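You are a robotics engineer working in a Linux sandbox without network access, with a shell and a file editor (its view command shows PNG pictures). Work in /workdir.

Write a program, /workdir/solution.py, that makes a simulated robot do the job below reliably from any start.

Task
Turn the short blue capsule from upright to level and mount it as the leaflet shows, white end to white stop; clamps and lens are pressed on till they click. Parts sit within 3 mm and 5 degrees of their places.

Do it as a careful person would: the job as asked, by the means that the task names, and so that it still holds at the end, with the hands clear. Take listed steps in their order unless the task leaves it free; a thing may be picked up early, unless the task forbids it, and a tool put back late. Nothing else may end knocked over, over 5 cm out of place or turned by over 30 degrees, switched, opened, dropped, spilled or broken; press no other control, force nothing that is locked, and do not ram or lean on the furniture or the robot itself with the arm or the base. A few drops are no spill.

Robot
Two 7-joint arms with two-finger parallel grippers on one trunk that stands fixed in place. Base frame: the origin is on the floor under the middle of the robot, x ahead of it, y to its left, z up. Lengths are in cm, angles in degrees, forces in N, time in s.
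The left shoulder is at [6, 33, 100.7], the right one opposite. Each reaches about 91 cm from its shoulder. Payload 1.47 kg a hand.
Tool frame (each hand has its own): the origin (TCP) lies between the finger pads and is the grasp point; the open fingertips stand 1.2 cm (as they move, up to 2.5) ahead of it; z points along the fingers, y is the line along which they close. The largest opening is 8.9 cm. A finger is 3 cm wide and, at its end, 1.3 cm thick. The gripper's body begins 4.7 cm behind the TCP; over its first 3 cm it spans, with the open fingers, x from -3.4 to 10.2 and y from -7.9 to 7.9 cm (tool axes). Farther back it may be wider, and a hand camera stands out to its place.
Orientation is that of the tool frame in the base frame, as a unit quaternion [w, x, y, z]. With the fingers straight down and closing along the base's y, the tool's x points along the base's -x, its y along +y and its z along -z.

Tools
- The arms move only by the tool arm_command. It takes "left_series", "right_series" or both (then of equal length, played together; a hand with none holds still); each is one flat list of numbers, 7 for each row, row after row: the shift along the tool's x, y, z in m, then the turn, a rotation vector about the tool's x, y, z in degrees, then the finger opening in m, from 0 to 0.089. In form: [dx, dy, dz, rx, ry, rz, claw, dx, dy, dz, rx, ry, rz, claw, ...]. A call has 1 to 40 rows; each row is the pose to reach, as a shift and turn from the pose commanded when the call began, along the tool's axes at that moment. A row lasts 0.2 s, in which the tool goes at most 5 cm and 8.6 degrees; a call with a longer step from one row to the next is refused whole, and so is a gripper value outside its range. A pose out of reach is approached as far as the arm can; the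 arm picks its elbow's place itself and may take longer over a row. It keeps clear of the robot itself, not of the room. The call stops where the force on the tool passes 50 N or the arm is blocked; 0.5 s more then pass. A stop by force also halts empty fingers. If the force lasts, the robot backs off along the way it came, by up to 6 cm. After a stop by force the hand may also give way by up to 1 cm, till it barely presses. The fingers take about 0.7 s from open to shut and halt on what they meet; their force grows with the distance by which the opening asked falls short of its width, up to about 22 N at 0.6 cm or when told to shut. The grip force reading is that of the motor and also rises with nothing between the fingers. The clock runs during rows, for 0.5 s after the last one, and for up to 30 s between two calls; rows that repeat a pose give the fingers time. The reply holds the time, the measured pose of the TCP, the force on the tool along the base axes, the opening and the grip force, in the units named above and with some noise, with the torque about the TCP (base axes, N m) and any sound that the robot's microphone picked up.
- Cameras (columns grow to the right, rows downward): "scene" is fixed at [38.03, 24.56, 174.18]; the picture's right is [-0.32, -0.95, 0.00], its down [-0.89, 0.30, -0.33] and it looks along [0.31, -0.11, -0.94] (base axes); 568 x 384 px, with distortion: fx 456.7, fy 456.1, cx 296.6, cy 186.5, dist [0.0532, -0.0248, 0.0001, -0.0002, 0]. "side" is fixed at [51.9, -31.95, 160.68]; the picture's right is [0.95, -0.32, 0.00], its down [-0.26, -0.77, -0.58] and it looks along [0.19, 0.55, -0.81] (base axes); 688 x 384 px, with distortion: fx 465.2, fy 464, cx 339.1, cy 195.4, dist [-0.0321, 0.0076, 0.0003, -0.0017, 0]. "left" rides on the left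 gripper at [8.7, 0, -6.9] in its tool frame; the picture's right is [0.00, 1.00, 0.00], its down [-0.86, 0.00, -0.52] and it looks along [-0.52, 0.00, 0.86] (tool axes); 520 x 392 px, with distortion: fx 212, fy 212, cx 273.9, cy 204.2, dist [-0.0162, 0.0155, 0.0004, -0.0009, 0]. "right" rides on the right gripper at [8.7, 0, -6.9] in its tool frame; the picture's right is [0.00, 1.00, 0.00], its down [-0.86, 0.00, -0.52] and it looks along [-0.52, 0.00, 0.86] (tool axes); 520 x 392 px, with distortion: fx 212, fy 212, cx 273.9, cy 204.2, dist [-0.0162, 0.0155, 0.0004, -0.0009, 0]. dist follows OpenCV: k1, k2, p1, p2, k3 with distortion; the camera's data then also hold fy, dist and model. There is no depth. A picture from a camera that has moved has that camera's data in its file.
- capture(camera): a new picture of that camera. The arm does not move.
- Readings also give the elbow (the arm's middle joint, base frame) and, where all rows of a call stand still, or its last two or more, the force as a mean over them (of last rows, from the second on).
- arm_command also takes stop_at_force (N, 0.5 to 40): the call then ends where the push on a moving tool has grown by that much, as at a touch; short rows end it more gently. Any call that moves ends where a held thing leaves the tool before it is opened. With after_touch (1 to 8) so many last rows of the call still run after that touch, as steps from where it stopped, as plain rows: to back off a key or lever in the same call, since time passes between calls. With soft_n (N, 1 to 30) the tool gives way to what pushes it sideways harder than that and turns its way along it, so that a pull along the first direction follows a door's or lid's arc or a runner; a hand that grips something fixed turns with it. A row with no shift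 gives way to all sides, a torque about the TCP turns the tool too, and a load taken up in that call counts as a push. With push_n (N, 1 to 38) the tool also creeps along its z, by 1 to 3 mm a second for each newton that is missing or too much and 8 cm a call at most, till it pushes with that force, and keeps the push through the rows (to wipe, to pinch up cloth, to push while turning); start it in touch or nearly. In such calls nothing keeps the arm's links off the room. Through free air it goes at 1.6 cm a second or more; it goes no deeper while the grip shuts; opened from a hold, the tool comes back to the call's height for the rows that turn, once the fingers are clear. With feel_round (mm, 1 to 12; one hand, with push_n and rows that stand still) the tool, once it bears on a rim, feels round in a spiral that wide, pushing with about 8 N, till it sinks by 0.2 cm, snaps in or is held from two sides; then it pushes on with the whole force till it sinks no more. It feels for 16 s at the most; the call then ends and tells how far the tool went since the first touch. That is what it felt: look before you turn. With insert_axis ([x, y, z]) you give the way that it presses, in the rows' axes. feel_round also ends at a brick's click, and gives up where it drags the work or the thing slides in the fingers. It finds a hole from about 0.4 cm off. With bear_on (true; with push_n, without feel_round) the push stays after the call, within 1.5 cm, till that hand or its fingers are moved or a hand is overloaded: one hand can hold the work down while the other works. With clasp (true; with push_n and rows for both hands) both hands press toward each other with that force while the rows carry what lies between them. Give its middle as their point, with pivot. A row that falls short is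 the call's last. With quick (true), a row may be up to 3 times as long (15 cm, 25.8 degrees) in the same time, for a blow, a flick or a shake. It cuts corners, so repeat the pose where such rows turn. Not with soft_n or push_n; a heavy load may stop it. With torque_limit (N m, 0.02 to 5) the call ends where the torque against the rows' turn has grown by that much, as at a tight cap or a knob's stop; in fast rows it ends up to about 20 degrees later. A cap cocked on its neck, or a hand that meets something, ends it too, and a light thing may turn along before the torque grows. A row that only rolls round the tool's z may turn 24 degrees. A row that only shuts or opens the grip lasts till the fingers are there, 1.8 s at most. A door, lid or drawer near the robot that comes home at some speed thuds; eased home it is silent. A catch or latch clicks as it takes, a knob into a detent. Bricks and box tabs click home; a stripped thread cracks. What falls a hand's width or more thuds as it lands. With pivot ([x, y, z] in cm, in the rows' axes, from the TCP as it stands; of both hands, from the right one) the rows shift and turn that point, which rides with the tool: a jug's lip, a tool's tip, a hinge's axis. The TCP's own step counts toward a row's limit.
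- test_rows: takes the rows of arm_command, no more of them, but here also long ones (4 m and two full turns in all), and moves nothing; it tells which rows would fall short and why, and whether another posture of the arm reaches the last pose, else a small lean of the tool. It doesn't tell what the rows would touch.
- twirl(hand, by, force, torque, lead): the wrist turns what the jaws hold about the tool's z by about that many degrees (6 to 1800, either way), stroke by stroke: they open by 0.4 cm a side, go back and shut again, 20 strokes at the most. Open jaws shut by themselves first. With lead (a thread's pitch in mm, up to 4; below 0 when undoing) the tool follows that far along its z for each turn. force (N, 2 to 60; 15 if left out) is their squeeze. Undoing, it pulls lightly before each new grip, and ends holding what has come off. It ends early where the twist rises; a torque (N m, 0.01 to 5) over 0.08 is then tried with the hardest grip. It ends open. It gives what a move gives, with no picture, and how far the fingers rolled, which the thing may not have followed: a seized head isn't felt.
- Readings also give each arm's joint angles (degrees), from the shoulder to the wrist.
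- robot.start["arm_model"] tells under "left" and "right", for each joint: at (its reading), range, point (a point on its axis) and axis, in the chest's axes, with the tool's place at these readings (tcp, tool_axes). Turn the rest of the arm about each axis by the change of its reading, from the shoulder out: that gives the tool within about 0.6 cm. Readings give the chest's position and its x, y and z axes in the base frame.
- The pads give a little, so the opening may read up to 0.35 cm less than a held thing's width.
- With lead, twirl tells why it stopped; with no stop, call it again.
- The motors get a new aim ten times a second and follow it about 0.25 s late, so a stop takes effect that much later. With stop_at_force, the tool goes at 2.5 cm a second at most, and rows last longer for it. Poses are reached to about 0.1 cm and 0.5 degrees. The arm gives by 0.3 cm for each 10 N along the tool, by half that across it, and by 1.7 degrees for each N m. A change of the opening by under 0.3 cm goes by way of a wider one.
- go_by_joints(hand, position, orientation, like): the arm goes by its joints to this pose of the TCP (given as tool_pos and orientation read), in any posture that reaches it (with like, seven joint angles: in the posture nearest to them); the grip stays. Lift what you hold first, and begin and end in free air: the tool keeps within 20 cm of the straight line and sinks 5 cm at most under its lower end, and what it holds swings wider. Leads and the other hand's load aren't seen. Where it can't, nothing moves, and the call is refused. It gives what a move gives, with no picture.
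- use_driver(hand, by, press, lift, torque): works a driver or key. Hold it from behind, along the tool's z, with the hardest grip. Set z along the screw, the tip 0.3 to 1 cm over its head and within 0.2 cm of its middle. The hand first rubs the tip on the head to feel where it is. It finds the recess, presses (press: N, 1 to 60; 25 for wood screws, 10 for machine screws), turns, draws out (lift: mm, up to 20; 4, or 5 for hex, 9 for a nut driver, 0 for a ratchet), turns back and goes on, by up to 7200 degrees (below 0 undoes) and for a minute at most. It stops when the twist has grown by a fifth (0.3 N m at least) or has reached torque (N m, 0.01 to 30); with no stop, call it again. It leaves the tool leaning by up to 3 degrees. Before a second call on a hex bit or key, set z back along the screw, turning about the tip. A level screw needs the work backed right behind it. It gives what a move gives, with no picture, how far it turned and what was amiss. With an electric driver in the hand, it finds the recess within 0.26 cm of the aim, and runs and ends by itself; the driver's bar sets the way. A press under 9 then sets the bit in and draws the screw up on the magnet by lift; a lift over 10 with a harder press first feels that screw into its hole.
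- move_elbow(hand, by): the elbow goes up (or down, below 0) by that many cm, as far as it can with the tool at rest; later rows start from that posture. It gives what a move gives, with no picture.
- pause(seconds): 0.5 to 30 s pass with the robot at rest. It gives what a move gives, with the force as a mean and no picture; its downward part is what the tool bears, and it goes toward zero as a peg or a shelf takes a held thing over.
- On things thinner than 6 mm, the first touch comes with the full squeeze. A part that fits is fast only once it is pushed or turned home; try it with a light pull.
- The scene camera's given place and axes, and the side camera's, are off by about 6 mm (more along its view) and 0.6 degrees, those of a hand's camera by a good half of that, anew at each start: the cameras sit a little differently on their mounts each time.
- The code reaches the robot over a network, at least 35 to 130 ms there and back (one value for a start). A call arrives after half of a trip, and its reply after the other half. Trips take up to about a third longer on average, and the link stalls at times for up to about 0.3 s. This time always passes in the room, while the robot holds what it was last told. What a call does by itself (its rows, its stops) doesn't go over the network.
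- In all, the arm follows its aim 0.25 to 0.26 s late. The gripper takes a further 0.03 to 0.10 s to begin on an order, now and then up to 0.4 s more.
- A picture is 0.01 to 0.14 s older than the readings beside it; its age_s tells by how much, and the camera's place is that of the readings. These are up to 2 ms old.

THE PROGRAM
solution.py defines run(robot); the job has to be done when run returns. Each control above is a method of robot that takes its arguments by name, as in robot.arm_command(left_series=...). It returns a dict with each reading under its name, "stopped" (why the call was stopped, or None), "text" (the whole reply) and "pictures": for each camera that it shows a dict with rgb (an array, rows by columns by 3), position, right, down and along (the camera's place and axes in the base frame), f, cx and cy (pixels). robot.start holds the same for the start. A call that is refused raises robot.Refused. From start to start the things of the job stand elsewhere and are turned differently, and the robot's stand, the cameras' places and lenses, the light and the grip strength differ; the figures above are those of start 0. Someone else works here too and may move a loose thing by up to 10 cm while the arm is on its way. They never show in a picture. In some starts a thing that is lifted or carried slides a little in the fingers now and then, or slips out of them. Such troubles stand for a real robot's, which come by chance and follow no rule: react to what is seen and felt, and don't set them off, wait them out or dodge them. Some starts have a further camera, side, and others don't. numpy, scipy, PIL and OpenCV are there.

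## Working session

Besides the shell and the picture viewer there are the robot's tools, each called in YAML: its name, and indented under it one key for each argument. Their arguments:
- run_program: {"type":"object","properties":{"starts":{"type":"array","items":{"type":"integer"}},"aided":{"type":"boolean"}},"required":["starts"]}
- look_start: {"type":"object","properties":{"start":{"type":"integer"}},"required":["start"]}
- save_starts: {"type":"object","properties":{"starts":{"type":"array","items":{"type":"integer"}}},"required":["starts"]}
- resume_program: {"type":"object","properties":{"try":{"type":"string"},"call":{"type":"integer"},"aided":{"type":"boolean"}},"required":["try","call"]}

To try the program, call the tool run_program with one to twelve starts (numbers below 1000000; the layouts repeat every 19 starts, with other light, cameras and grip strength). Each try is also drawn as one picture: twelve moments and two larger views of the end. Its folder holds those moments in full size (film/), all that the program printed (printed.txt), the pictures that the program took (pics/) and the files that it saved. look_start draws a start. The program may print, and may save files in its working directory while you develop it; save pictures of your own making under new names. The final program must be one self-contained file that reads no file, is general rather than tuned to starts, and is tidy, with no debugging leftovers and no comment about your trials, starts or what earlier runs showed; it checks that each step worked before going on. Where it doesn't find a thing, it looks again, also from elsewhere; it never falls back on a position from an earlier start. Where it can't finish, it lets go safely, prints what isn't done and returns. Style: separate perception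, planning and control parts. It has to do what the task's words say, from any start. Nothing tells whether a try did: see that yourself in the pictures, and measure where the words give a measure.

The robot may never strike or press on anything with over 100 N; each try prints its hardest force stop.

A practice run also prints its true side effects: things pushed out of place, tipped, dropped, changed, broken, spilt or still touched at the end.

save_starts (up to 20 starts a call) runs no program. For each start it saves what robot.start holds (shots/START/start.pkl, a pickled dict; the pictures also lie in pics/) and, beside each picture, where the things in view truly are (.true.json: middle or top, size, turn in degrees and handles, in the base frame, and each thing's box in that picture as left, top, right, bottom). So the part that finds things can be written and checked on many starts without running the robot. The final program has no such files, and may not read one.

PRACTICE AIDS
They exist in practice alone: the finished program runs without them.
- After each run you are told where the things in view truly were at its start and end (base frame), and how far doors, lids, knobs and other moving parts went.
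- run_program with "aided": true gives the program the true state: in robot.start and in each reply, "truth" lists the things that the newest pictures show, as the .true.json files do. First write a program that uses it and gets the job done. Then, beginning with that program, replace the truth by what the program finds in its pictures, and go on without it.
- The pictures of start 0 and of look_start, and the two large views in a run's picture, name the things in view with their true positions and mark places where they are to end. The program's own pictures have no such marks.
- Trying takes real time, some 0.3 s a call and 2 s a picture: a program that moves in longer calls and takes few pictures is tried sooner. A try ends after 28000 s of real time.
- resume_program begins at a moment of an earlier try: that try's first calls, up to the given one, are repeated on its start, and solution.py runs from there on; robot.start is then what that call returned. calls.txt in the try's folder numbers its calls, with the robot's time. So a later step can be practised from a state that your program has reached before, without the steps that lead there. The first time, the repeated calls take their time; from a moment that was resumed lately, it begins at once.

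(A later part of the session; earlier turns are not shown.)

```bash
cd /workdir/dev; cat p50_rig.py p55_skills.py p60_job.py
```

```text
# ======================================================================
# Control: the robot's calls
# ======================================================================

class Rig:
    """The robot's moves and readings, in terms of poses."""

    def __init__(self, robot):
        self.robot, self.readings = robot, dict(robot.start)
        self.aims = {hand: self.tool(hand) for hand in HANDS}      # the poses last commanded
        self.claws = dict.fromkeys(HANDS, WIDE_OPEN)
        self.force = np.zeros(3)    # on the tool that was last commanded
        self.clicked = False

    def tool(self, hand):
        w, x, y, z = self.readings[f"{hand}_orientation"]
        return pose(self.readings[f"{hand}_tool_pos"], Rotation.from_quat([x, y, z, w]).as_matrix())

    def joints(self, hand):
        return np.array(self.readings[f"{hand}_joint angles"], float)

    def width(self, hand):
        return self.readings[f"{hand}_gripper_width"]

    def call(self, hand, aim, control, /, **arguments):
        """Make a call that ends at aim if all goes well; gives why it was stopped, or None."""
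        reply = control(**arguments)
        self.readings.update(reply)
        self.force = np.array(reply.get(f"{hand}_mean force", reply[f"{hand}_wrist_force"]), float)
        self.clicked |= any(word in str(reply.get("heard")) for word in ("snap", "click"))
        arrived = not reply["stopped"] and near(aim, self.tool(hand), 0.35, 1.5)
        self.aims[hand] = aim if arrived else self.tool(hand)
        return reply["stopped"]

    def play(self, hand, twists, **options):
        """Rows of twists from the pose last commanded."""
        rows = [[*twist[:3] / 100, *twist[3:], self.claws[hand] / 100] for twist in twists]
        options[f"{hand}_series"] = np.ravel(rows).tolist()
        aim = self.aims[hand] @ from_twist(twists[-1])
        return self.call(hand, aim, self.robot.arm_command, **options)

    def move(self, hand, target, step=2.0, rest=1, **options):
        """Go straight to a pose, by about step in each row, and rest there for some rows."""
        twist = to_twist(inverse(self.aims[hand]) @ target)
        rows = max(np.linalg.norm(twist[:3]) / step, np.linalg.norm(twist[3:]) / 4)
        parts = np.linspace(0, np.pi, min(int(rows), 33) + 3)[1:]
        return self.play(hand, np.outer([*(1 - np.cos(parts)) / 2] + [1] * rest, twist), **options)

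    def rise(self, hand, height):
        """Shift the tool up a little, whatever it bears on, and read the force there."""
        self.move(hand, shift(z=height) @ self.aims[hand], 0.3, rest=4)

    def grip(self, hand, opening):
        self.claws[hand] = opening
        self.play(hand, np.zeros((1, 6)))

    def push(self, hand, force, rows=10, **options):
        """Push straight down with a force; the push stays on."""
        down = (-self.aims[hand][2, :3]).tolist()
        stopped = self.play(hand, np.zeros((rows, 6)), push_n=force, insert_axis=down, **options)
        self.aims[hand] = self.tool(hand)
        return stopped

    def feel(self, hand):
        """The mean force on the tool at rest."""
        self.play(hand, np.zeros((4, 6)))
        return self.force

    def swing(self, hand, arm, goal):
        """Go to a posture along a straight line in the joints, in short legs."""
        start = self.joints(hand)
        legs = int((np.abs(goal - start) / ([45] * 6 + [110])).max()) + 1
        for joints in np.linspace(start, goal, legs + 1)[1:]:
            tool = arm.tool(joints)
            x, y, z, w = Rotation.from_matrix(tool[:3, :3]).as_quat().tolist()
            stopped = self.call(hand, tool, self.robot.go_by_joints, hand=hand,
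                                position=tool[:3, 3].tolist(), orientation=[w, x, y, z],
                                like=joints.tolist())
            if stopped:
                return stopped
        return None

    def picture(self, camera):
        return self.robot.capture(camera=camera)["pictures"][camera]


# ======================================================================
# Control: looking, taking and placing
# ======================================================================

FEELING_PATTERN = [(0, 0)] + [(r * np.cos(a), r * np.sin(a)) for r, count in ((0.17, 6), (0.33, 9))
                              for a in np.arange(count) * 2.4]


@dataclass
class Load:
    """A part in a hand."""
    thing: Thing
    grasp: Grasp    # as it really lies in the fingers

    @property
    def grip(self):
        return inverse(self.grasp.tool)

    @grip.setter
    def grip(self, p):
        self.grasp = replace(self.grasp, tool=inverse(p))

    def balls(self):
        points = apply(self.grip, self.thing.kind.shape.skin[::8])
        return np.c_[points, np.full(len(points), 0.3)]


class Worker:
    """The skills of the robot; each checks its outcome and raises Trouble if that is bad."""

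    def __init__(self, robot):
        self.rig, self.bench = Rig(robot), Bench()
        self.planner = Planner(robot.start, self.bench)
        self.fixed_cameras = [c for c in ("scene", "side") if c in robot.start["pictures"]]
        self.mounts = {hand: [] for hand in HANDS}      # measurements of how its camera sits
        self.loads = dict.fromkeys(HANDS)

    # ---------- looking ----------

    def look(self, camera):
        """A View from a camera, knowing what of the robot is in its way."""
        view = View(self.rig.picture(camera))
        view.arms = np.concatenate([self.planner.cover(hand, self.rig.joints(hand))
                                    for hand in HANDS if hand != camera])
        if camera in HANDS:
            opening, load = round(self.rig.width(camera), 1), self.loads[camera]
            view.tool = self.rig.tool(camera)
            view.own = [(finger_shape(opening), view.tool), (palm_shape(opening), view.tool)]
            mounts = self.mounts[camera]
            if load:
                view.own.append((load.thing.kind.shape, view.tool @ load.grip))
            elif len(mounts) < 7:
                twist, support = fit_mount(view, opening)
                mounts += [twist] * int(support > 0.7)
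            if mounts:
                view.pose = view.tool @ CAMERA @ from_twist(np.median(mounts, axis=0))
        return view

    def overview(self, wanted, fallen=False):
        """Look for things with the fixed cameras, with both arms out of the way."""
        for hand in HANDS:
            self.park(hand)
        views = [self.look(camera) for camera in self.fixed_cameras]
        if self.bench.bracket.seen_close and self.bench.bracket not in wanted:
            for view in views:
                self.bench.align(view)
        self.bench.survey(views, wanted, fallen)

    def look_at(self, target, distance, slant, swing=0.0):
        hand, joints = self.planner.lookout(target, distance, slant, swing)
        self.travel(hand, joints)
        self.rig.move(hand, self.rig.aims[hand])
        return self.look(hand)

    def sweep(self, wanted, fallen):
        """Look for things that the fixed cameras miss, with the hands' cameras."""
        for x, y in ((64, 0), (64, 32), (64, -32), (80, 25), (80, -25)):
            missing = [thing for thing in wanted if thing.pose is None]
            if missing:
                self.bench.survey([self.look_at(np.array([x, y, BENCH]), 42, 15)], missing, fallen)

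    def inspect(self, thing, fallen=False):
        """Measure a thing from close by, from other sides too if need be."""
        for swing in (0, 40, -40):
            middle = apply(thing.pose, thing.kind.shape.corners.mean(0))
            slant = 45 if middle[2] > BENCH + 6 else 20
            if self.bench.measure(self.look_at(middle, 27, slant, swing), thing, fallen=fallen):
                return
        thing.pose, thing.seen_close = None, False
        raise Trouble(f"the {thing.kind.name} does not show from close by")

    def watch(self, hand, thing):
        """Take a new picture and measure in it the hand's load, if any, and a thing on the bench."""
        view, load = self.look(hand), self.loads[hand]
        if load:
            kind = load.thing.kind
            grip, support = fit_grip(view, kind, load.grip, self.rig.width(hand))
            if support > 0.4:
                load.grip = grip
                view.own[2] = (kind.shape, view.tool @ grip)
        if thing and not self.bench.locate(view, thing):
            thing.pose, thing.seen_close = None, False
            raise Trouble(f"the {thing.kind.name} is no longer where it was")
        return view

    # ---------- moving ----------

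    def check(self, hand, stopped=None):
        """Raise Trouble if the hand has lost its load or a move was cut short."""
        load = self.loads[hand]
        if load and self.rig.width(hand) < load.grasp.width - 0.7:
            self.loads[hand] = None
            raise Trouble(f"the {load.thing.kind.name} slipped out of the fingers")
        if stopped:
            raise Trouble(f"the {hand} arm was stopped: {stopped}")

    def go(self, hand, target, step=2.0, **options):
        """A straight move that has to arrive."""
        self.check(hand, self.rig.move(hand, target, step, **options))
        if not near(self.rig.tool(hand), target, 0.6, 2.5):
            raise Trouble(f"the {hand} arm does not reach its aim")

    def travel(self, hand, goal):
        """Go through free air to a posture, once the other arm is out of the way."""
        if goal is not PARKED:
            self.park(other_hand(hand))
        load = self.loads[hand].balls() if self.loads[hand] else np.zeros((0, 4))
        for attempt in range(4):
            paths = self.planner.paths(hand, self.rig.joints(hand), goal, load,
                                       self.rig.joints(other_hand(hand)))
            if len(paths) <= attempt:
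                break
            try:
                for joints in paths[attempt]:
                    self.check(hand, self.rig.swing(hand, self.planner.arms[hand], joints))
                return
            except self.rig.robot.Refused:
                continue
        raise Trouble(f"the {hand} arm has no free path")

    def park(self, hand):
        if np.abs(self.rig.joints(hand) - PARKED)[:6].max() > 12:
            self.travel(hand, PARKED)

    def draw_back(self, hand):
        """Take an open hand straight out from among the things, and up."""
        tool = self.rig.aims[hand]
        if self.planner.lowest(tool) < BENCH + HEADROOM:
            tool = tool @ shift(z=-BACK)
            self.rig.move(hand, tool, 1.0)
        tall = any(p.pose is None or p.pose[2, 3] > BENCH + 6 for p in self.bench.loose(CAPSULE))
        lack = BENCH + (19 if tall else HEADROOM) - self.planner.lowest(tool)
        if lack > 0.3:
            self.rig.move(hand, shift(z=lack) @ tool)

    # ---------- taking ----------

    def take(self, thing, stop):
        """Grasp a part, with a new look at each step on the way in, and lift it."""
        hand, grasp, kind = stop.hand, stop.grasp, thing.kind
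        self.travel(hand, stop.joints["clear"])
        self.rig.grip(hand, grasp.opening)
        self.go(hand, stop.clear)
        self.bench.measure_neighbours(self.watch(hand, thing), thing)
        height = stop.clear[2, 3] - (stop.part @ grasp.tool @ shift(z=-BACK))[2, 3]
        steps = [(h, BACK) for h in np.linspace(height, 0, int(height / 5 + 0.7) + 1)[1:]]
        for rise, back in steps + [(0, 3), (0, 0)]:
            part = thing.nearest(stop.part)
            if not near(part, stop.part, 2.5, 15) or not self.planner.fits(hand, grasp, thing, part):
                raise Moved(f"the {kind.name} is not where the grasp was planned")
            target = shift(z=rise) @ part @ grasp.tool @ shift(z=-back)
            self.go(hand, target, **({} if back else dict(stop_at_force=6)))
            if back:
                self.watch(hand, thing)
        grip = inverse(self.rig.tool(hand)) @ thing.nearest(stop.part)
        self.rig.grip(hand, 0)
        if abs(self.rig.width(hand) - grasp.width) > 0.5:
            self.rig.grip(hand, grasp.opening)
            thing.seen_close = False
            raise Trouble(f"the fingers did not close on the {kind.name}")
        self.loads[hand] = Load(thing, replace(grasp, tool=inverse(between_pads(grip, grasp))))
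        thing.pose, thing.seen_close = None, False
        self.lift(hand)
        self.watch(hand, None)

    def lift(self, hand):
        """Raise the load straight up, high enough to travel."""
        load, tool = self.loads[hand], self.rig.aims[hand]
        lack = BENCH + HEADROOM - apply(tool @ load.grip, load.thing.kind.shape.corners)[:, 2].min()
        if lack > 0.3:
            self.go(hand, shift(z=lack) @ tool, 1.0)

    # ---------- placing ----------

    def bring(self, hand, part):
        """Carry the load to high over a pose that it is to take; gives the Stop there."""
        load = self.loads[hand]
        kind = load.thing.kind
        stop = self.planner.stop(hand, kind, load.grasp, part, self.planner.obstacles(hand))
        stop = stop or self.planner.best_stop(hand, kind, load.grasp, [part],
                                              self.planner.obstacles(hand))
        if stop is None:
            raise Trouble(f"the {kind.name} can't be put there as it is held")
        if not near(self.rig.tool(hand), stop.above, 4, 15):
            self.travel(hand, stop.joints["above"])
        self.go(hand, stop.above)
        return stop

    def lower(self, hand, target, force):
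        """Lower the tool to a pose till its load touches; gives how far over it that was."""
        self.rig.move(hand, shift(z=-0.8) @ target, force / 12, stop_at_force=force)
        self.check(hand)
        return self.rig.tool(hand)[2, 3] - target[2, 3]

    def ease(self, hand, tare):
        """Take the push or pull off the load."""
        for _ in range(4):
            force = (self.rig.force - tare)[2]
            if abs(force) < 2:
                break
            self.rig.rise(hand, force / 25)

    def holds(self, hand, tare):
        """Whether the load stays where it is under a light pull; if not, it ends a little up."""
        start = self.rig.tool(hand)[2, 3]
        self.ease(hand, tare)
        for _ in range(5):
            self.rig.rise(hand, 0.22)
            if (self.rig.force - tare)[2] < -2.6:
                self.rig.move(hand, shift(z=start - self.rig.aims[hand][2, 3]) @ self.rig.aims[hand])
                return True
            if self.rig.tool(hand)[2, 3] > start + 0.55:
                break
        return False

    def press(self, hand, target, tare):
        """Press a load that is in its guides home; tells whether it sits."""
        kind = self.loads[hand].thing.kind
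        for force in (kind.touch + 3, kind.touch * 2 + 5) if kind.clicks else (7,):
            if not self.rig.clicked:
                self.check(hand, self.rig.push(hand, force, 8))
        if kind.clicks:
            return self.holds(hand, tare)
        return abs(self.rig.tool(hand)[2, 3] - target[2, 3]) < 0.5

    def seat(self, hand, target):
        """Feel the load into its seat from just over it; tells whether it sits.

        A lead-in pushes the load toward the seat; on a flat rim, spots round about are tried.
        """
        kind = self.loads[hand].thing.kind
        tare, self.rig.clicked = self.rig.feel(hand), False
        spots, aim, pressed = iter(FEELING_PATTERN), target, 0
        for _ in FEELING_PATTERN:
            short = self.lower(hand, aim, kind.touch)
            if short > kind.entry and kind is not LENS and not self.rig.clicked:
                self.check(hand, self.rig.push(hand, kind.touch, 5))
                short = self.rig.tool(hand)[2, 3] - target[2, 3]
            aside, here = (self.rig.force - tare) * (1, 1, 0), self.rig.tool(hand)
            if self.rig.clicked or -0.65 < short <= kind.entry:
                if self.press(hand, target, tare):
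                    self.ease(hand, tare)
                    return True
                pressed += 1
            if short <= -0.65 or pressed > 1:
                break
            if np.linalg.norm(aside) > 1.8 and kind is not LENS:
                off = (here[:3, 3] - target[:3, 3]) * (1, 1, 0) + 0.15 * unit(aside)
                aim = target = pose(off) @ target
            else:
                aim = pose((*next(spots), 0)) @ target
            height = max(short, kind.entry) + 0.7
            self.rig.move(hand, shift(z=height - short) @ here, 0.3)
            self.rig.move(hand, shift(z=height) @ aim, 0.3)
        return False

    def let_go(self, hand):
        self.rig.grip(hand, self.loads[hand].grasp.opening)
        self.loads[hand] = None
        self.draw_back(hand)

    def peek(self, hand):
        """Measure the bracket from beside a load that hides it from straight above."""
        above, load = self.rig.aims[hand], self.loads[hand].balls()
        sides = [above @ shift(y=y) for y in (11, -11, 8, -8)]
        sides = [p for p in sides if self.planner.passable(hand, self.rig.joints(hand), p, load)]
        for side in sides[:2]:
            self.go(hand, side, 3.0)
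            view = self.watch(hand, None)
            self.go(hand, above, 3.0)
            if self.bench.locate(view, self.bench.bracket):
                return
        raise Trouble("the bracket does not show beside the load")

    def mount(self, hand, seat, planned):
        """Put the load into its seat on the bracket; planned is its pose there as it was routed."""
        load, bracket = self.loads[hand], self.bench.bracket
        thing, kind = load.thing, load.thing.kind
        in_sight = None if kind is CAPSULE else bracket

        def aim():
            return Thing(kind, bracket.pose @ seat).nearest(planned)

        for _ in range(3):
            planned = self.bring(hand, aim()).part
            if in_sight:
                self.watch(hand, bracket)
            else:
                self.peek(hand)
            for height in (kind.hover + 2.5, kind.hover, kind.hover)[0 if in_sight else 2:]:
                if near(aim(), planned, 2.5, 12):
                    self.go(hand, shift(z=height) @ aim() @ load.grasp.tool)
                    self.watch(hand, in_sight)
            if near(aim(), planned, 2.5, 12):
                self.go(hand, shift(z=kind.hover) @ aim() @ load.grasp.tool)
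                if self.seat(hand, aim() @ load.grasp.tool):
                    self.bench.set_seat(thing, seat)
                    self.let_go(hand)
                    return
            self.lift(hand)
        raise Trouble(f"the {kind.name} does not go into its seat")

    def set_down(self, hand, part):
        """Put the load down on the bench and leave it there."""
        load = self.loads[hand]
        part = self.bring(hand, part).part
        self.watch(hand, None)
        self.go(hand, shift(z=2) @ part @ load.grasp.tool)
        self.lower(hand, part @ load.grasp.tool, 3)
        load.thing.pose, load.thing.seen_close = part, False
        self.let_go(hand)



    def put_aside(self, hand):
        """Set the load down on any free spot that the hand reaches."""
        load = self.loads[hand]
        self.lift(hand)
        obstacles = self.planner.obstacles(hand)
        for spot in self.planner.resting_places(load.thing):
            stop = self.planner.stop(hand, load.thing.kind, load.grasp, spot, obstacles)
            if stop and stop.cost < 3:
                return self.set_down(hand, spot)
        raise Trouble(f"there is no place to put the {load.thing.kind.name} down")
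# ======================================================================
# The job
# ======================================================================

class Job:
    """The leaflet's steps in their order, each tried again when it goes wrong."""

    def __init__(self, robot):
        self.worker = Worker(robot)
        self.bench, self.planner = self.worker.bench, self.worker.planner
        self.shunned = collections.Counter()    # failures of each (hand, grasp)
        self.handled = False                    # from then on, parts may have fallen over

    def find(self, kind):
        """Make sure of where the bracket and the loose parts are."""
        worker, bench = self.worker, self.bench
        needed = [bench.bracket, *bench.loose(kind)]
        if any(thing.pose is None for thing in needed):
            wanted = [t for t in [bench.bracket, *bench.loose()] if t.pose is None or not t.seen_close]
            worker.overview(wanted, self.handled)
            worker.sweep(needed, self.handled)
        for thing in (bench.bracket, *bench.loose(kind)[:1]):
            if all(t.pose is None for t in needed if t.kind is thing.kind):
                raise Trouble(f"the {thing.kind.name} is nowhere to be seen")
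        for thing in needed:
            if thing.kind.white_end and not thing.seen_close:
                worker.inspect(thing, self.handled)

    def advance(self, kind):
        """Bring one part of this kind to its seat, or a step nearer to it."""
        self.find(kind)
        route = self.planner.route(kind, self.shunned)
        hand = route.take.hand
        try:
            self.worker.take(route.thing, route.take)
            self.handled = True
            if route.seat is None:
                self.worker.set_down(hand, route.leave.part)
            else:
                self.worker.mount(hand, route.seat, route.leave.part)
        except Moved:
            raise
        except Trouble:
            self.shunned[hand, route.take.grasp] += 1
            raise

    def recover(self):
        """Get both hands empty and clear of the things."""
        for hand in HANDS:
            if self.worker.loads[hand]:
                self.worker.put_aside(hand)
            else:
                self.worker.draw_back(hand)

    def run(self):
        self.recover()
        for kind in (CAPSULE, CLAMP, LENS):
            for _ in range(6):
                if not self.bench.loose(kind):
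                    break
                try:
                    self.advance(kind)
                except Trouble as trouble:
                    print(f"Trying again: {trouble}.")
                    self.recover()
            if self.bench.loose(kind):
                break
        for hand in HANDS:
            self.worker.park(hand)


def run(robot):
    Job(robot).run()
```

```bash
cd /workdir/dev; cat appendix.py lib.py sh.py ed.py tplan.py; ls ../runs | tail -20
```

```text
# ---------------- DEV APPENDIX ----------------
import pickle, time, traceback
np.set_printoptions(precision=2, suppress=True, linewidth=200)
LOG=[]; TRUTH={'t':None}
def true_pose(t):
    c=t['centre']; n=t['name']
    if 'blue' in n:
        if t['tilt']>45: return shift(c[0],c[1],c[2]-8.5)@turn('z',t['yaw'])@shift(-0.4)@turn('z',180)@CAPSULE.stands[0]
        return shift(*c)@turn('z',t['yaw'])@shift(z=-0.4)
    h={'bracket':2.6,'clamp':3.55,'lens':1.1}[n.split()[-1]]
    return shift(c[0],c[1],c[2]-h)@turn('z',t['yaw'])
def terr(kind,p):
    if not TRUTH['t'] or p is None: return ''
    ts=[t for t in TRUTH['t'] if t['name'].split()[-1]==kind.name]
    if not ts: return 'notruth'
    t=min(ts,key=lambda t:np.linalg.norm(np.array(t['centre'])-p[:3,3]))
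    q=Thing(kind,true_pose(t)).nearest(p)
    return f"ERR {to_twist(inverse(q)@p)} tilt{t['tilt']}"
def _wrap(cls,name,after,before=None):
    f=getattr(cls,name) if cls else globals()[name]
    def g(*a,**k):
        t0=time.process_time()
        if before: before(*a,**k)
        r=f(*a,**k); after(r,time.process_time()-t0,*a,**k); return r
    if cls: setattr(cls,name,g)
    else: globals()[name]=g
def _call(r,dt,self,hand,aim,control,/,**k):
    R=self.readings
    if R.get('truth'): note(R['truth'],self)
    NC[0]+=1
    ex={a:b for a,b in k.items() if 'series' not in a and a not in('hand','position','orientation','like','insert_axis')}
    n=len(k.get(hand+'_series',[]))//7
    extra=[l[:150] for l in R['text'].split('\n') if not l.startswith(('left_','right_','chest','clock','right joints','left joints','stopped'))]
    print(f"   #{NC[0]} t={R['clock']} {hand[0]} {'goj' if not n else 'rows%d'%n} {ex or ''} at {np.array(R[hand+'_tool_pos'])} e{self.tool(hand)[:3,3]-aim[:3,3]} F{self.force} w{R[hand+'_gripper_width']}",(f"q{self.joints(hand).round().astype(int)}" if not n else ''),(r[:110] if r else ''),extra or '')
NC=[0]; KNOWN={}
def note(truth,rig):
    TRUTH['t']=truth
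    for t in truth:
        n=t['name'].split()[-1]; c=np.array(t['centre']); key=n
        if n=='clamp':
            ks=[k for k in('clamp0','clamp1') if k in KNOWN]; key=min(ks,key=lambda k:np.linalg.norm(KNOWN[k][0]-c),default='clamp0')
            if len(ks)==1 and np.linalg.norm(KNOWN[key][0]-c)>3: key='clamp1'
        held=any(rig.claws[h]==0 and rig.width(h)>1 and np.linalg.norm(rig.tool(h)[:3,3]-c)<6 for h in HANDS)
        if key in KNOWN and not held and (np.linalg.norm(KNOWN[key][0]-c)>0.7 or abs(KNOWN[key][1]-t['tilt'])>10):
            print('EVENT',key,KNOWN[key],'->',c,t['tilt'],t['yaw'],'tcp dist %.1f'%min(np.linalg.norm(rig.tool(h)[:3,3]-KNOWN[key][0]) for h in HANDS))
        KNOWN[key]=(c,t['tilt'],t['yaw'])
_wrap(Rig,'call',_call)
def _picture(self,camera):
    r=self.robot.capture(camera=camera); NC[0]+=1
    if r.get('truth'): note(r['truth'],self)
    return r['pictures'][camera]
Rig.picture=_picture
def _look(v,dt,self,cam):
    LOG.append(dict(cam=cam,rgb=v.rgb.astype('uint8'),pose=v.pose,focal=v.focal,centre=v.centre,lens=v.lens,arms=v.arms,tool=v.tool,truth=TRUTH['t'],width=self.rig.width(cam) if cam in HANDS else None,
        load=(self.loads[cam].thing.kind.name,self.loads[cam].grip) if self.loads.get(cam) else None,things=[(t.kind.name,t.pose,t.seen_close,t.seat) for t in self.bench.things]))
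    print(f"  look {len(LOG)-1} {cam} {dt:.1f}s", np.median(self.mounts[cam],axis=0) if cam in HANDS and 0<len(self.mounts[cam])<7 and not self.loads[cam] else '')
_wrap(Worker,'look',_look)
_wrap(None,'fit_mount',lambda r,dt,v,o: print('    mount',r[0],'%.2f'%r[1]) if r[1]<0.75 else None)
_wrap(None,'fit_grip',lambda r,dt,v,kind,grip,o: print('    grip',kind.name,'d',to_twist(r[0]@inverse(grip)),'%.2f'%r[1],terr(kind,v.tool@r[0]),'%.1fs'%dt))
_wrap(Bench,'refine',lambda r,dt,b,v,th,start,play: print('    refine',th.kind.name,r[0][:3,3],'d',to_twist(inverse(start)@r[0])[[0,1,2,5]],'%.2f'%r[1],terr(th.kind,r[0])))
_wrap(Bench,'detect',lambda r,dt,b,v,th,*a,**k: print('    detect',th.kind.name,'%.2f'%r[0],None if r[1] is None else r[1][:3,3],terr(th.kind,r[1]),'%.1fs'%dt))
def _d(st,kind): return f"{st.hand} g{kind.grasps.index(st.grasp)} c={st.cost:.1f} q={st.joints['above'].round().astype(int)} at {st.part[:3,3]}"
_wrap(Planner,'route',lambda r,dt,p,kind,sh: print('ROUTE',kind.name,_d(r.take,kind),'->',_d(r.leave,kind),'SEAT' if r.seat is not None else 'DOWN','%.1fs'%dt))
for _n in('lower','holds','press','seat'): _wrap(Worker,_n,lambda r,dt,*a,_n=_n: print('  ',_n.upper(),'=',r))
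for _n in('take','mount','set_down','inspect','sweep','overview'): _wrap(Worker,_n,lambda *a,**k:None,lambda *a,_n=_n,**k: print('==',_n))
_run=run
def run(robot):
    TRUTH['t']=robot.start.get('truth')
    try: _run(robot)
    except Exception: traceback.print_exc(); print(traceback.format_exc())
    pickle.dump(LOG,open('log.pkl','wb'))
import glob,pickle,json,sys,time
for f in sorted(glob.glob('/workdir/dev/p[0-9][0-9]_*.py')): exec(compile(open(f).read(),f,'exec'))
sys.path.insert(0,'/workdir/dev'); from mont import mont
np.set_printoptions(precision=2,suppress=True,linewidth=170)
def truth_of(s):
    th={}
    for f in glob.glob(f'/workdir/shots/{s}/pics/*.true.json'):
        for t in json.load(open(f))['things']: th[(t['name'],tuple(t['centre']))]=t
    return list(th.values())
def true_pose(t):
    c=t['centre']; n=t['name']
    if 'blue' in n:
        if t['tilt']>45: return shift(c[0],c[1],74)@turn('z',t['yaw'])@shift(-0.4)@turn('z',180)@CAPSULE.stands[0]
        return shift(*c)@turn('z',t['yaw'])@shift(z=-0.4)
    h={'bracket':2.6,'clamp':3.55,'lens':1.1,'leaflet':13.3}[n.split()[-1]]
    X=shift(c[0],c[1],c[2]-h)@turn('z',t['yaw'])
    return X@shift(0,-9.65)@LEAFLET.stands[0] if n=='leaflet' else X
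def overlay(v,items,sc=1,gam=0.7):
    im=(255*np.clip(v.rgb[...,::-1]/230,0,1)**gam).astype('uint8')
    im=cv2.resize(im,None,fx=sc,fy=sc,interpolation=cv2.INTER_CUBIC)
    for sh,p in items:
        if p is None: continue
        i,o=sh.edges_from(apply(inverse(p),v.eye)); u=v.pixels(apply(p,sh.points[i])); u=u[v.inside(u)]
        for a in (u+0.5)*sc-0.5: cv2.circle(im,(int(a[0]*16),int(a[1]*16)),6,(0,0,255),-1,cv2.LINE_AA,4)
    return im
def calibrate(v,w,starts=True):
    tool=v.pose@inverse(CAMERA); w=round(w,1); res=[]
    for o in (grid((-.5,0,.5),(-.4,0,.4),[0]) if starts else [np.zeros(3)]):
        res.append(fit_edges(v,finger_shape(w),v.pose@pose(o)@inverse(CAMERA),v.pose,[.4]*3+[.3]*3,10,[(palm_shape(w),tool)],outline_only=True))
    p,sup=max(res,key=lambda r:r[1])
    return inverse(v.pose)@tool@inverse(p)@v.pose,sup

KINDS={k.name:k for k in (LEAFLET,BRACKET,CAPSULE,CLAMP,LENS)}
def load_log(n):
    n=str(n).split('_'); return pickle.load(open(glob.glob(f'/workdir/runs/{int(n[0]):03d}_'+('*' if len(n)==1 else 'start'+n[1])+'/log.pkl')[0],'rb'))
def view_of(e):
    v=View(dict(right=e['pose'][:3,0],down=e['pose'][:3,1],along=e['pose'][:3,2],position=e['pose'][:3,3],f=e['focal'][0],fy=e['focal'][1],cx=e['centre'][0],cy=e['centre'][1],dist=e['lens'],rgb=e['rgb']))
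    v.arms=e['arms']; v.tool=e['tool']
    if e['tool'] is not None:
        o=round(e['width'],1); v.own=[(finger_shape(o),v.tool),(palm_shape(o),v.tool)]
        if e['load']: v.own.append((KINDS[e['load'][0]].shape,v.tool@e['load'][1]))
    return v
def bench_of(e):
    b=Bench()
    for t,(n,p,c,seat) in zip(b.things,e['things']):
        t.pose,t.seen_close=p,c
        if seat is not None: b.set_seat(t,min(t.kind.seats,key=lambda s:np.abs(s-seat).sum()))
    return b
def show(n,idx,out='/workdir/m1.png',sc=1,cols=3,ov=True):
    L=load_log(n); ims=[]
    for i in idx:
        e=L[i]; v=view_of(e); b=bench_of(L[min(i+1,len(L)-1)])
        im=overlay(v,(b.placed()+v.own[2:]) if ov else [],sc); cv2.putText(im,f'{n}:{i}',(4,16),0,0.5,(0,255,255),1); ims.append(im)
    h=max(i.shape[0] for i in ims); w=max(i.shape[1] for i in ims)
    ims=[cv2.copyMakeBorder(i,0,h-i.shape[0],0,w-i.shape[1],0) for i in ims]; cols=min(cols,len(ims))
    ims+=[ims[0]*0]*(-len(ims)%cols)
    cv2.imwrite(out,np.vstack([np.hstack(ims[k:k+cols]) for k in range(0,len(ims),cols)]))
exec(open('/workdir/dev/lib.py').read())
a=[x for x in sys.argv[2:] if x.isdigit()]
show(sys.argv[1],list(map(int,a)),sc=2 if 'x2' in sys.argv else 1,ov='raw' not in sys.argv,cols=2 if len(a)==4 or 'x2' in sys.argv else 3)
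def sub(f,*pairs):
    s=open(f).read()
    for a,b in zip(pairs[::2],pairs[1::2]):
        assert s.count(a)==1,(f,s.count(a),a)
        s=s.replace(a,b)
    open(f,'w').write(s)
def between(f,a,b,new):
    s=open(f).read(); i=s.index(a); j=s.index(b,i) if b else len(s)
    open(f,'w').write(s[:i]+new+s[j:])
exec(open('lib.py').read())
LF={0:(92,8,-85),1:(94,-14,-80),2:(76.5,13,-92),3:(87,-1.5,-81),4:(86,1,-86),5:(81,3,-98),6:(91,4,-90),7:(83,7.5,-83),8:(96,-16.5,-78),9:(90,-16.5,-98),10:(86,-7.5,-80),11:(89.5,-7,-75),12:(90,4,-99),13:(77.6,-7.3,-99),14:(93.5,2,-99),15:(87,-10,-97),16:(86.5,-12,-90),17:(88,6,-97),18:(84.5,-7,-88)}
def setup(s):
    d=pickle.load(open(f'../shots/{s}/start.pkl','rb')); b=Bench(); T=truth_of(s)
    for t in T:
        for th in b.things:
            if th.pose is None and th.kind.name==t['name'].split()[-1]: th.pose=true_pose(t); break
    x,y,a=LF[s]; b.leaflet.pose=shift(x,y,74)@turn('z',a)@LEAFLET.stands[0]
    return d,b
def desc(st,kind):
    c=st.part@st.grasp.tool
    return f"{st.hand[0]} g{kind.grasps.index(st.grasp)} w{st.grasp.width} gc{st.grasp.cost:.1f} tilt{np.degrees(np.arccos(-c[2,2])):.0f} c={st.cost:.1f} q={st.joints['above'].round().astype(int)}"
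def play(d,b,tag):
    P=Planner(d,b); q={h:PARKED for h in HANDS}
    for th in(b.bracket,b.parts[0]):
        t0=time.time(); h,j=P.lookout(apply(th.pose,th.kind.shape.corners.mean(0)),27,45 if th.kind is CAPSULE else 20); print(tag,' look',h,P.arms[h].tool(j)[:3,3],j.round(),len(P.paths(h,PARKED,j)[0]),'%.1fs'%(time.time()-t0))
    for kind in(CAPSULE,CLAMP,CLAMP,LENS):
        for it in range(3):
            t0=time.time()
            try:
                r=P.route(kind,{}); t1=time.time(); h=r.take.hand; o=q[HANDS[1-HANDS.index(h)]]
                p1=P.paths(h,q[h],r.take.joints['clear'],np.zeros((0,4)),o); keep=r.thing.pose; r.thing.pose=None
                load=np.c_[apply(inverse(r.take.grasp.tool),kind.shape.skin[::8]),np.full(len(kind.shape.skin[::8]),0.3)]
                p2=P.paths(h,r.take.joints['above'],r.leave.joints['above'],load,o)
                if not p1 or not p2: raise Trouble(f'path {len(p1)} {len(p2)} '+desc(r.take,kind)+desc(r.leave,kind))
                p1,p2=p1[0],p2[0]
            except Trouble as e: print(tag,'  FAIL',kind.name,e); return False
            print(tag,' ',kind.name,desc(r.take,kind),'->',desc(r.leave,kind),'SEAT' if r.seat is not None else f'DOWN {to_twist(r.leave.part)[[0,1,5]]}',len(p1),len(p2),f'{t1-t0:.1f}s {time.time()-t1:.1f}s')
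            if r.seat is not None: b.set_seat(r.thing,r.seat); break
            r.thing.pose=r.leave.part
    return True
if __name__=='__main__':
  for s in range(int(sys.argv[1]),int(sys.argv[2])):
    d,b=setup(s); play(d,b,s)
018_start0
018_start1
018_start2
018_start4
019_start2
020_start2
021_start0
022_start1
023_start0
023_start10
023_start11
023_start12
023_start13
023_start2
023_start3
023_start5
023_start6
023_start7
023_start8
023_start9
```

```bash
cd /workdir/runs; for s in 0 2 3 5 6 7 8 9 10 11 12 13; do echo "=== $s"; grep -E "Trying|ROUTE|Traceback|EVENT (capsule|lens|bracket)" 023_start$s/printed.txt | cut -c1-170 | head -24; done
```

```text
=== 0
ROUTE capsule left g21 c=0.7 q=[  57   31   -6  106 -106   59  140] at [60.48 -7.1  82.5 ] -> left g21 c=0.0 q=[ 18  44   1  72   6  57 143] at [71.27  9.31 78.08] SEAT 1
ROUTE clamp left g0 c=0.0 q=[-6 32  0 79  0 69 98] at [68. 39. 74.] -> left g0 c=0.0 q=[ 16  40   2  66  -1  74 -34] at [68.36 13.05 74.85] SEAT 1.9s
ROUTE clamp left g3 c=0.0 q=[ 19  28  -4  85 -18  73 -68] at [64. 25. 74.] -> left g3 c=0.0 q=[ 17  42   3  69  12  53 141] at [74.03  5.72 74.85] SEAT 1.0s
ROUTE lens left g2 c=0.2 q=[-12  28  -1  97   2  45  -9] at [68.01 46.09 74.  ] -> left g2 c=0.0 q=[ 20  40  -2  77   4  53 -16] at [71.09  9.39 80.42] SEAT 4.0s
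=== 2
ROUTE capsule left g30 c=0.4 q=[ 56  41  -4  81 -71  54 -70] at [ 61.96 -14.22  82.5 ] -> left g30 c=0.1 q=[ 17  36   4  86  33  57 -98] at [63.12  1.98 78.08] SEAT 2.1s
ROUTE clamp left g0 c=0.0 q=[  5  10  -1 110   0  59 -88] at [57.4 29.6 74. ] -> left g0 c=0.0 q=[ 23  35   2  74  -1  71 -74] at [63.9   6.47 74.85] SEAT 2.2s
ROUTE clamp left g0 c=0.0 q=[ -2  23  -2  93   1  64 -88] at [64.  36.4 74. ] -> left g0 c=0.1 q=[ 33  43  -1  61   1  76 112] at [62.37 -2.44 74.85] SEAT 1.2s
ROUTE lens left g0 c=0.2 q=[ 14  22  -2 104   1  54 -18] at [60.59 21.55 74.  ] -> left g0 c=0.1 q=[ 29  40  -1  74   1  65 108] at [63.31  2.18 80.42] SEAT 5.2s
=== 3
ROUTE capsule right g33 c=1.9 q=[ -18   -6   19  136 -142    0  -36] at [ 55.25 -27.56  82.5 ] -> right g33 c=0.3 q=[ 13  32   9 106  38   5 -49] at [71.73 -9.88 78.08] S
ROUTE clamp left g0 c=0.0 q=[ 0 30 -1 81  0 68 68] at [67.6 33.8 74. ] -> left g0 c=0.0 q=[  35   28   -2   84    1   67 -148] at [56.96  0.   74.  ] DOWN 2.1s
ROUTE clamp right g0 c=0.0 q=[  35   29   -2   84    1   67 -148] at [56.96  0.   74.  ] -> right g0 c=0.0 q=[ 17  39   2  67  -2  73 -12] at [ 67.83 -12.33  74.85] SEAT 
ROUTE clamp left g0 c=0.0 q=[ 18  24   0  91   0  65 -32] at [61.93 15.3  74.  ] -> left g0 c=0.0 q=[  31   25   -1   89    1   65 -150] at [56.96  3.   74.  ] DOWN 1.2s
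ROUTE clamp right g3 c=0.0 q=[  40   20   -1  103  -18   43 -129] at [56.96  3.   74.  ] -> right g3 c=0.3 q=[ 30  42 -18  70  21  51 157] at [75.58 -7.61 74.85] SEAT 0.9
ROUTE lens right g2 c=1.5 q=[30 58  0 47 -1 65  6] at [71.22  4.04 74.  ] -> right g2 c=0.0 q=[ 18  41   2  75   2  54 -14] at [71.65 -9.94 80.42] SEAT 5.9s
=== 5
ROUTE capsule right g31 c=0.5 q=[   6   24  -11  123  -45  -34 -149] at [ 70.6  -23.36  82.5 ] -> right g31 c=0.1 q=[ 22  26   0 104  40  41 -88] at [61.17 -2.28 78.08] S
EVENT capsule (array([ 70.4, -23.1,  82.5]), 90, -159.0) -> [ 63.2 -26.8  76.6] 0 21.0 tcp dist 14.3
Trying again: the capsule is no longer where it was.
Trying again: the capsule does not show from close by.
Trying again: the capsule does not show from close by.
Trying again: the capsule does not show from close by.
Trying again: the capsule does not show from close by.
Trying again: the capsule does not show from close by.
=== 6
ROUTE capsule right g30 c=0.5 q=[  19   32  -19  113  -28  -28 -150] at [ 76.15 -22.68  82.5 ] -> right g30 c=0.5 q=[ 19  44 -16  70  -2  95 155] at [ 59.24 -30.    76.22
ROUTE capsule right g9 c=0.0 q=[  1  13   1 120   7  39 -33] at [ 59.24 -29.82  76.22] -> right g9 c=0.0 q=[ 23  46   0  66   9  61 -53] at [69.27 -3.34 78.08] SEAT 1.8s
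EVENT capsule (array([ 59.3, -29.9,  76.6]), 0, 30.0) -> [ 58.1 -35.3  76.6] 0 30.0 tcp dist 6.1
Trying again: the capsule is no longer where it was.
ROUTE capsule right g6 c=0.1 q=[  1   7  -6 130  26  29 -56] at [ 57.99 -35.46  76.22] -> right g6 c=0.0 q=[ 19  41   3  78  18  49 -61] at [69.27 -3.34 78.08] SEAT 2.0s
ROUTE clamp right g7 c=0.6 q=[ 51  57  -6  55  18  40 157] at [58.6 28.2 74. ] -> right g7 c=0.3 q=[ 14  32   3  93  35  42 102] at [67.77 -7.64 74.85] SEAT 1.4s
ROUTE clamp left g1 c=0.2 q=[  8  45   1  59   9  73 108] at [73.4 19.  74. ] -> left g1 c=0.0 q=[22 26 -2 87  5 77 19] at [56.96 12.   74.  ] DOWN 1.3s
ROUTE clamp right g3 c=0.0 q=[  46   32    0   84  -18   51 -125] at [56.96 12.   74.  ] -> right g3 c=0.0 q=[ 22  45   2  62  16  60 126] at [70.7   1.11 74.85] SEAT 1.3
ROUTE lens left g2 c=0.3 q=[-3 28  2 98  0 44 -6] at [68.92 33.93 74.  ] -> left g2 c=0.5 q=[29 50  1 60 -1 60  2] at [69.33 -3.29 80.42] SEAT 4.3s
=== 7
ROUTE capsule right g31 c=1.9 q=[ 21   4 -10 127 150  13  26] at [ 62.52 -23.26  82.5 ] -> right g31 c=0.1 q=[ 19  49   2  66  31  61 -89] at [68.54  2.11 78.08] SEAT 1.8
ROUTE clamp left g2 c=0.0 q=[ 20  33  -2  77  -8  74 114] at [65.  17.4 74. ] -> left g2 c=0.0 q=[ 18  40   2  68   8  69 -68] at [68.03  6.83 74.85] SEAT 1.7s
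ROUTE clamp left g3 c=0.0 q=[-12  18   3 101  19  70  63] at [58.6 33.6 74. ] -> left g3 c=0.2 q=[ 22  46   4  59  16  65 114] at [68.81 -2.67 74.85] SEAT 1.0s
ROUTE lens left g2 c=0.2 q=[ 39  27   0  99   2  44 -11] at [54.2 -7.  74. ] -> left g2 c=0.0 q=[ 22  43   3  71   5  58 -43] at [68.34  2.14 80.42] SEAT 6.4s
=== 8
ROUTE capsule right g30 c=0.5 q=[  8  33   8 108  64 -36 136] at [ 74.15 -33.78  82.5 ] -> right g30 c=0.1 q=[ 19  34  -2  95 -28  27  50] at [ 73.64 -14.54  78.08] SEAT 
ROUTE clamp left g7 c=0.1 q=[-3 33 -1 90 37 50 92] at [72. 29. 74.] -> left g7 c=0.2 q=[  41   53   -2   61  -20   41 -138] at [ 69.27 -13.8   74.85] SEAT 1.6s
ROUTE clamp left g7 c=5.1 q=[ 15  70  -4  28  32  68 114] at [79.8  5.  74. ] -> left g7 c=0.2 q=[  29   16    4  119  -42   25 -112] at [56.96  3.   74.  ] DOWN 0.8s
ROUTE clamp right g3 c=0.0 q=[  40   19   -1  103  -18   43 -129] at [56.96  3.   74.  ] -> right g3 c=0.0 q=[  16   43    0   67  -11   53 -148] at [ 78.22 -15.2   74.85
ROUTE lens left g2 c=0.2 q=[16 45  0 70 -1 55  6] at [74.47 13.53 74.  ] -> left g2 c=0.2 q=[ 33  21   1 107   1  41  -8] at [55.55  0.   74.  ] DOWN 5.8s
ROUTE lens right g2 c=0.2 q=[ 32  21   1 108   1  41  -8] at [55.55  0.   74.  ] -> right g2 c=0.0 q=[16 42  0 75 -1 54  6] at [ 73.48 -14.44  80.42] SEAT 6.0s
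=== 9
ROUTE capsule right g31 c=2.4 q=[ -4   2   9 131 131  18  39] at [ 62.36 -27.38  82.5 ] -> right g31 c=0.0 q=[ 16  32   1 101  14  18 -21] at [ 73.13 -11.89  78.08] SEAT 
ROUTE clamp left g0 c=0.0 q=[ 14  22   2  95  -1  64 -38] at [61.4 17.8 74. ] -> left g0 c=0.0 q=[  35   28   -2   85    1   67 -148] at [56.96  0.   74.  ] DOWN 2.0s
ROUTE clamp right g0 c=0.0 q=[  35   28   -2   85    1   67 -148] at [56.96  0.   74.  ] -> right g0 c=0.0 q=[ 17  40  -1  65   0  74 -10] at [ 68.89 -13.93  74.85] SEAT 
ROUTE clamp left g0 c=0.0 q=[  5  34   2  76  -1  70 106] at [68.78 26.24 74.  ] -> left g0 c=0.0 q=[  35   28   -2   85    1   67 -148] at [56.96  0.   74.  ] DOWN 1.0s
Trying again: the clamp slipped out of the fingers.
ROUTE clamp left g7 c=2.9 q=[  2  64  15  39  17  70 101] at [78.4 12.4 74. ] -> left g7 c=0.2 q=[  31   18    5  115  -42   28 -110] at [56.96  0.   74.  ] DOWN 1.1s
Trying again: the clamp is no longer where it was.
ROUTE clamp left g7 c=2.9 q=[  2  64  15  39  17  70 101] at [78.4 12.4 74. ] -> left g7 c=0.2 q=[  31   18    5  115  -42   28 -110] at [56.96  0.   74.  ] DOWN 0.8s
Trying again: the clamp is no longer where it was.
ROUTE clamp left g7 c=2.9 q=[  2  64  15  39  17  70 101] at [78.4 12.4 74. ] -> left g7 c=0.2 q=[  31   18    5  115  -42   28 -110] at [56.96  0.   74.  ] DOWN 0.9s
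Trying again: the clamp is no longer where it was.
=== 10
ROUTE capsule left g34 c=0.2 q=[ 55  49  -3  64 -53  46 -96] at [ 61.37 -23.66  82.5 ] -> left g34 c=0.6 q=[ 48  60   5  58   8  23 -18] at [ 59.24 -33.    76.22] DOWN 2.
ROUTE capsule right g15 c=0.0 q=[   1   18   -1  110    0   52 -120] at [ 59.29 -32.88  76.22] -> right g15 c=0.0 q=[ 22  46   1  66   0  69 -22] at [67.9  -7.44 78.08] S
ROUTE clamp left g0 c=0.0 q=[  9  21   0  96   0  63 -60] at [62.2 24.2 74. ] -> left g0 c=0.0 q=[28 22  0 94  0 64 28] at [56.96  6.   74.  ] DOWN 2.2s
ROUTE clamp right g0 c=0.0 q=[36 36  2 72 -1 72 38] at [56.96  6.   74.  ] -> right g0 c=0.0 q=[ 21  33   0  78   0  70 -24] at [ 64.48 -10.76  74.85] SEAT 1.9s
ROUTE clamp left g1 c=0.0 q=[  10   39   -2   69   -8   68 -114] at [72.86 26.62 74.  ] -> left g1 c=0.0 q=[26 31  1 79  4 79 25] at [56.96  6.   74.  ] DOWN 1.1s
ROUTE clamp right g2 c=0.0 q=[41 29 -2 86 -6 58 42] at [56.96  6.   74.  ] -> right g2 c=0.0 q=[ 22  44   1  62   3  65 -23] at [70.98 -4.24 74.85] SEAT 1.2s
ROUTE lens left g2 c=0.3 q=[20 37  0 83 -4 51 19] at [69.8 11.2 74. ] -> left g2 c=0.8 q=[33 53  1 55  0 62 -2] at [67.79 -7.38 80.42] SEAT 4.7s
=== 11
ROUTE capsule right g17 c=0.8 q=[  27   36   -2  104 -111   73  144] at [ 73.24 -23.83  82.5 ] -> right g17 c=0.0 q=[28 31 -1 91  1 59 26] at [59.24 -6.   76.22] DOWN 2.3
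ROUTE capsule left g15 c=0.0 q=[36 39  2 78 -1 63 38] at [56.97 -5.93 76.22] -> left g15 c=0.0 q=[15 41  2 74 -1 65  0] at [68.56 14.66 78.08] SEAT 2.5s
EVENT capsule (array([57. , -5.9, 87.1]), 1, 0.0) -> [61.  -5.3 76.7] 6 -28.0 tcp dist 23.5
Trying again: the capsule slipped out of the fingers.
ROUTE capsule left g9 c=0.0 q=[36 36 -1 85 -1 49  8] at [60.95 -5.02 76.22] -> left g9 c=0.0 q=[15 33  2 90 -1 47  0] at [68.56 14.66 78.08] SEAT 1.8s
EVENT capsule (array([65.2,  4.2, 87.2]), 1, -17.0) -> [68.6 14.7 79.5] 16 -16.0 tcp dist 11.2
Trying again: the capsule slipped out of the fingers.
Trying again: the capsule does not show from close by.
Trying again: the capsule does not show from close by.
Trying again: the capsule does not show from close by.
=== 12
ROUTE capsule left g36 c=0.1 q=[  51   38    1   82  -40   30 -120] at [ 55.69 -24.4   82.5 ] -> left g36 c=0.4 q=[ 44  60  12  65   8   6 -23] at [ 59.24 -33.    76.22] 
EVENT capsule (array([ 55.6, -24. ,  82.5]), 90, 157.0) -> [ 61.9 -22.7  77.5] 153 171.0 tcp dist 13.9
EVENT capsule (array([ 61.9, -22.7,  77.5]), 153, 171.0) -> [ 59.8 -24.7  76.3] 141 170.0 tcp dist 21.0
Trying again: the capsule is no longer where it was.
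Trying again: the capsule does not show from close by.
Trying again: the capsule does not show from close by.
Trying again: the capsule does not show from close by.
Trying again: the capsule does not show from close by.
Trying again: the capsule does not show from close by.
=== 13
ROUTE capsule right g30 c=1.2 q=[  -7   10   11  125 -116   27  -49] at [ 66.19 -32.81  82.5 ] -> right g30 c=0.1 q=[ 15  24   1 106  41  40 -87] at [63.06 -9.32 78.08] S
ROUTE clamp left g1 c=0.0 q=[ 25  24  -2  89  -7  73 -48] at [58.6 13.8 74. ] -> left g1 c=0.7 q=[ 28  49   4  52   7  77 102] at [64.32 -4.66 74.85] SEAT 2.3s
ROUTE clamp left g3 c=0.0 q=[  19   39   -2   71  -19   64 -104] at [73.58 19.95 74.  ] -> left g3 c=1.5 q=[ 31  54   6  46  15  75 104] at [ 61.52 -13.43  74.85] SEAT 1.
Trying again: the left arm has no free path.
ROUTE clamp right g2 c=0.0 q=[46 43  0 62 -8 68 48] at [56.96 15.   74.  ] -> right g2 c=0.0 q=[ 22  31   1  80  -8  76 132] at [ 61.52 -13.43  74.85] SEAT 1.2s
ROUTE lens left g3 c=0.9 q=[  14   51   -1   63  -11   49 -146] at [81.11 18.48 74.  ] -> left g3 c=0.5 q=[ 32  42   0  75  21  53 114] at [62.82 -9.12 80.42] SEAT 4.0s
```

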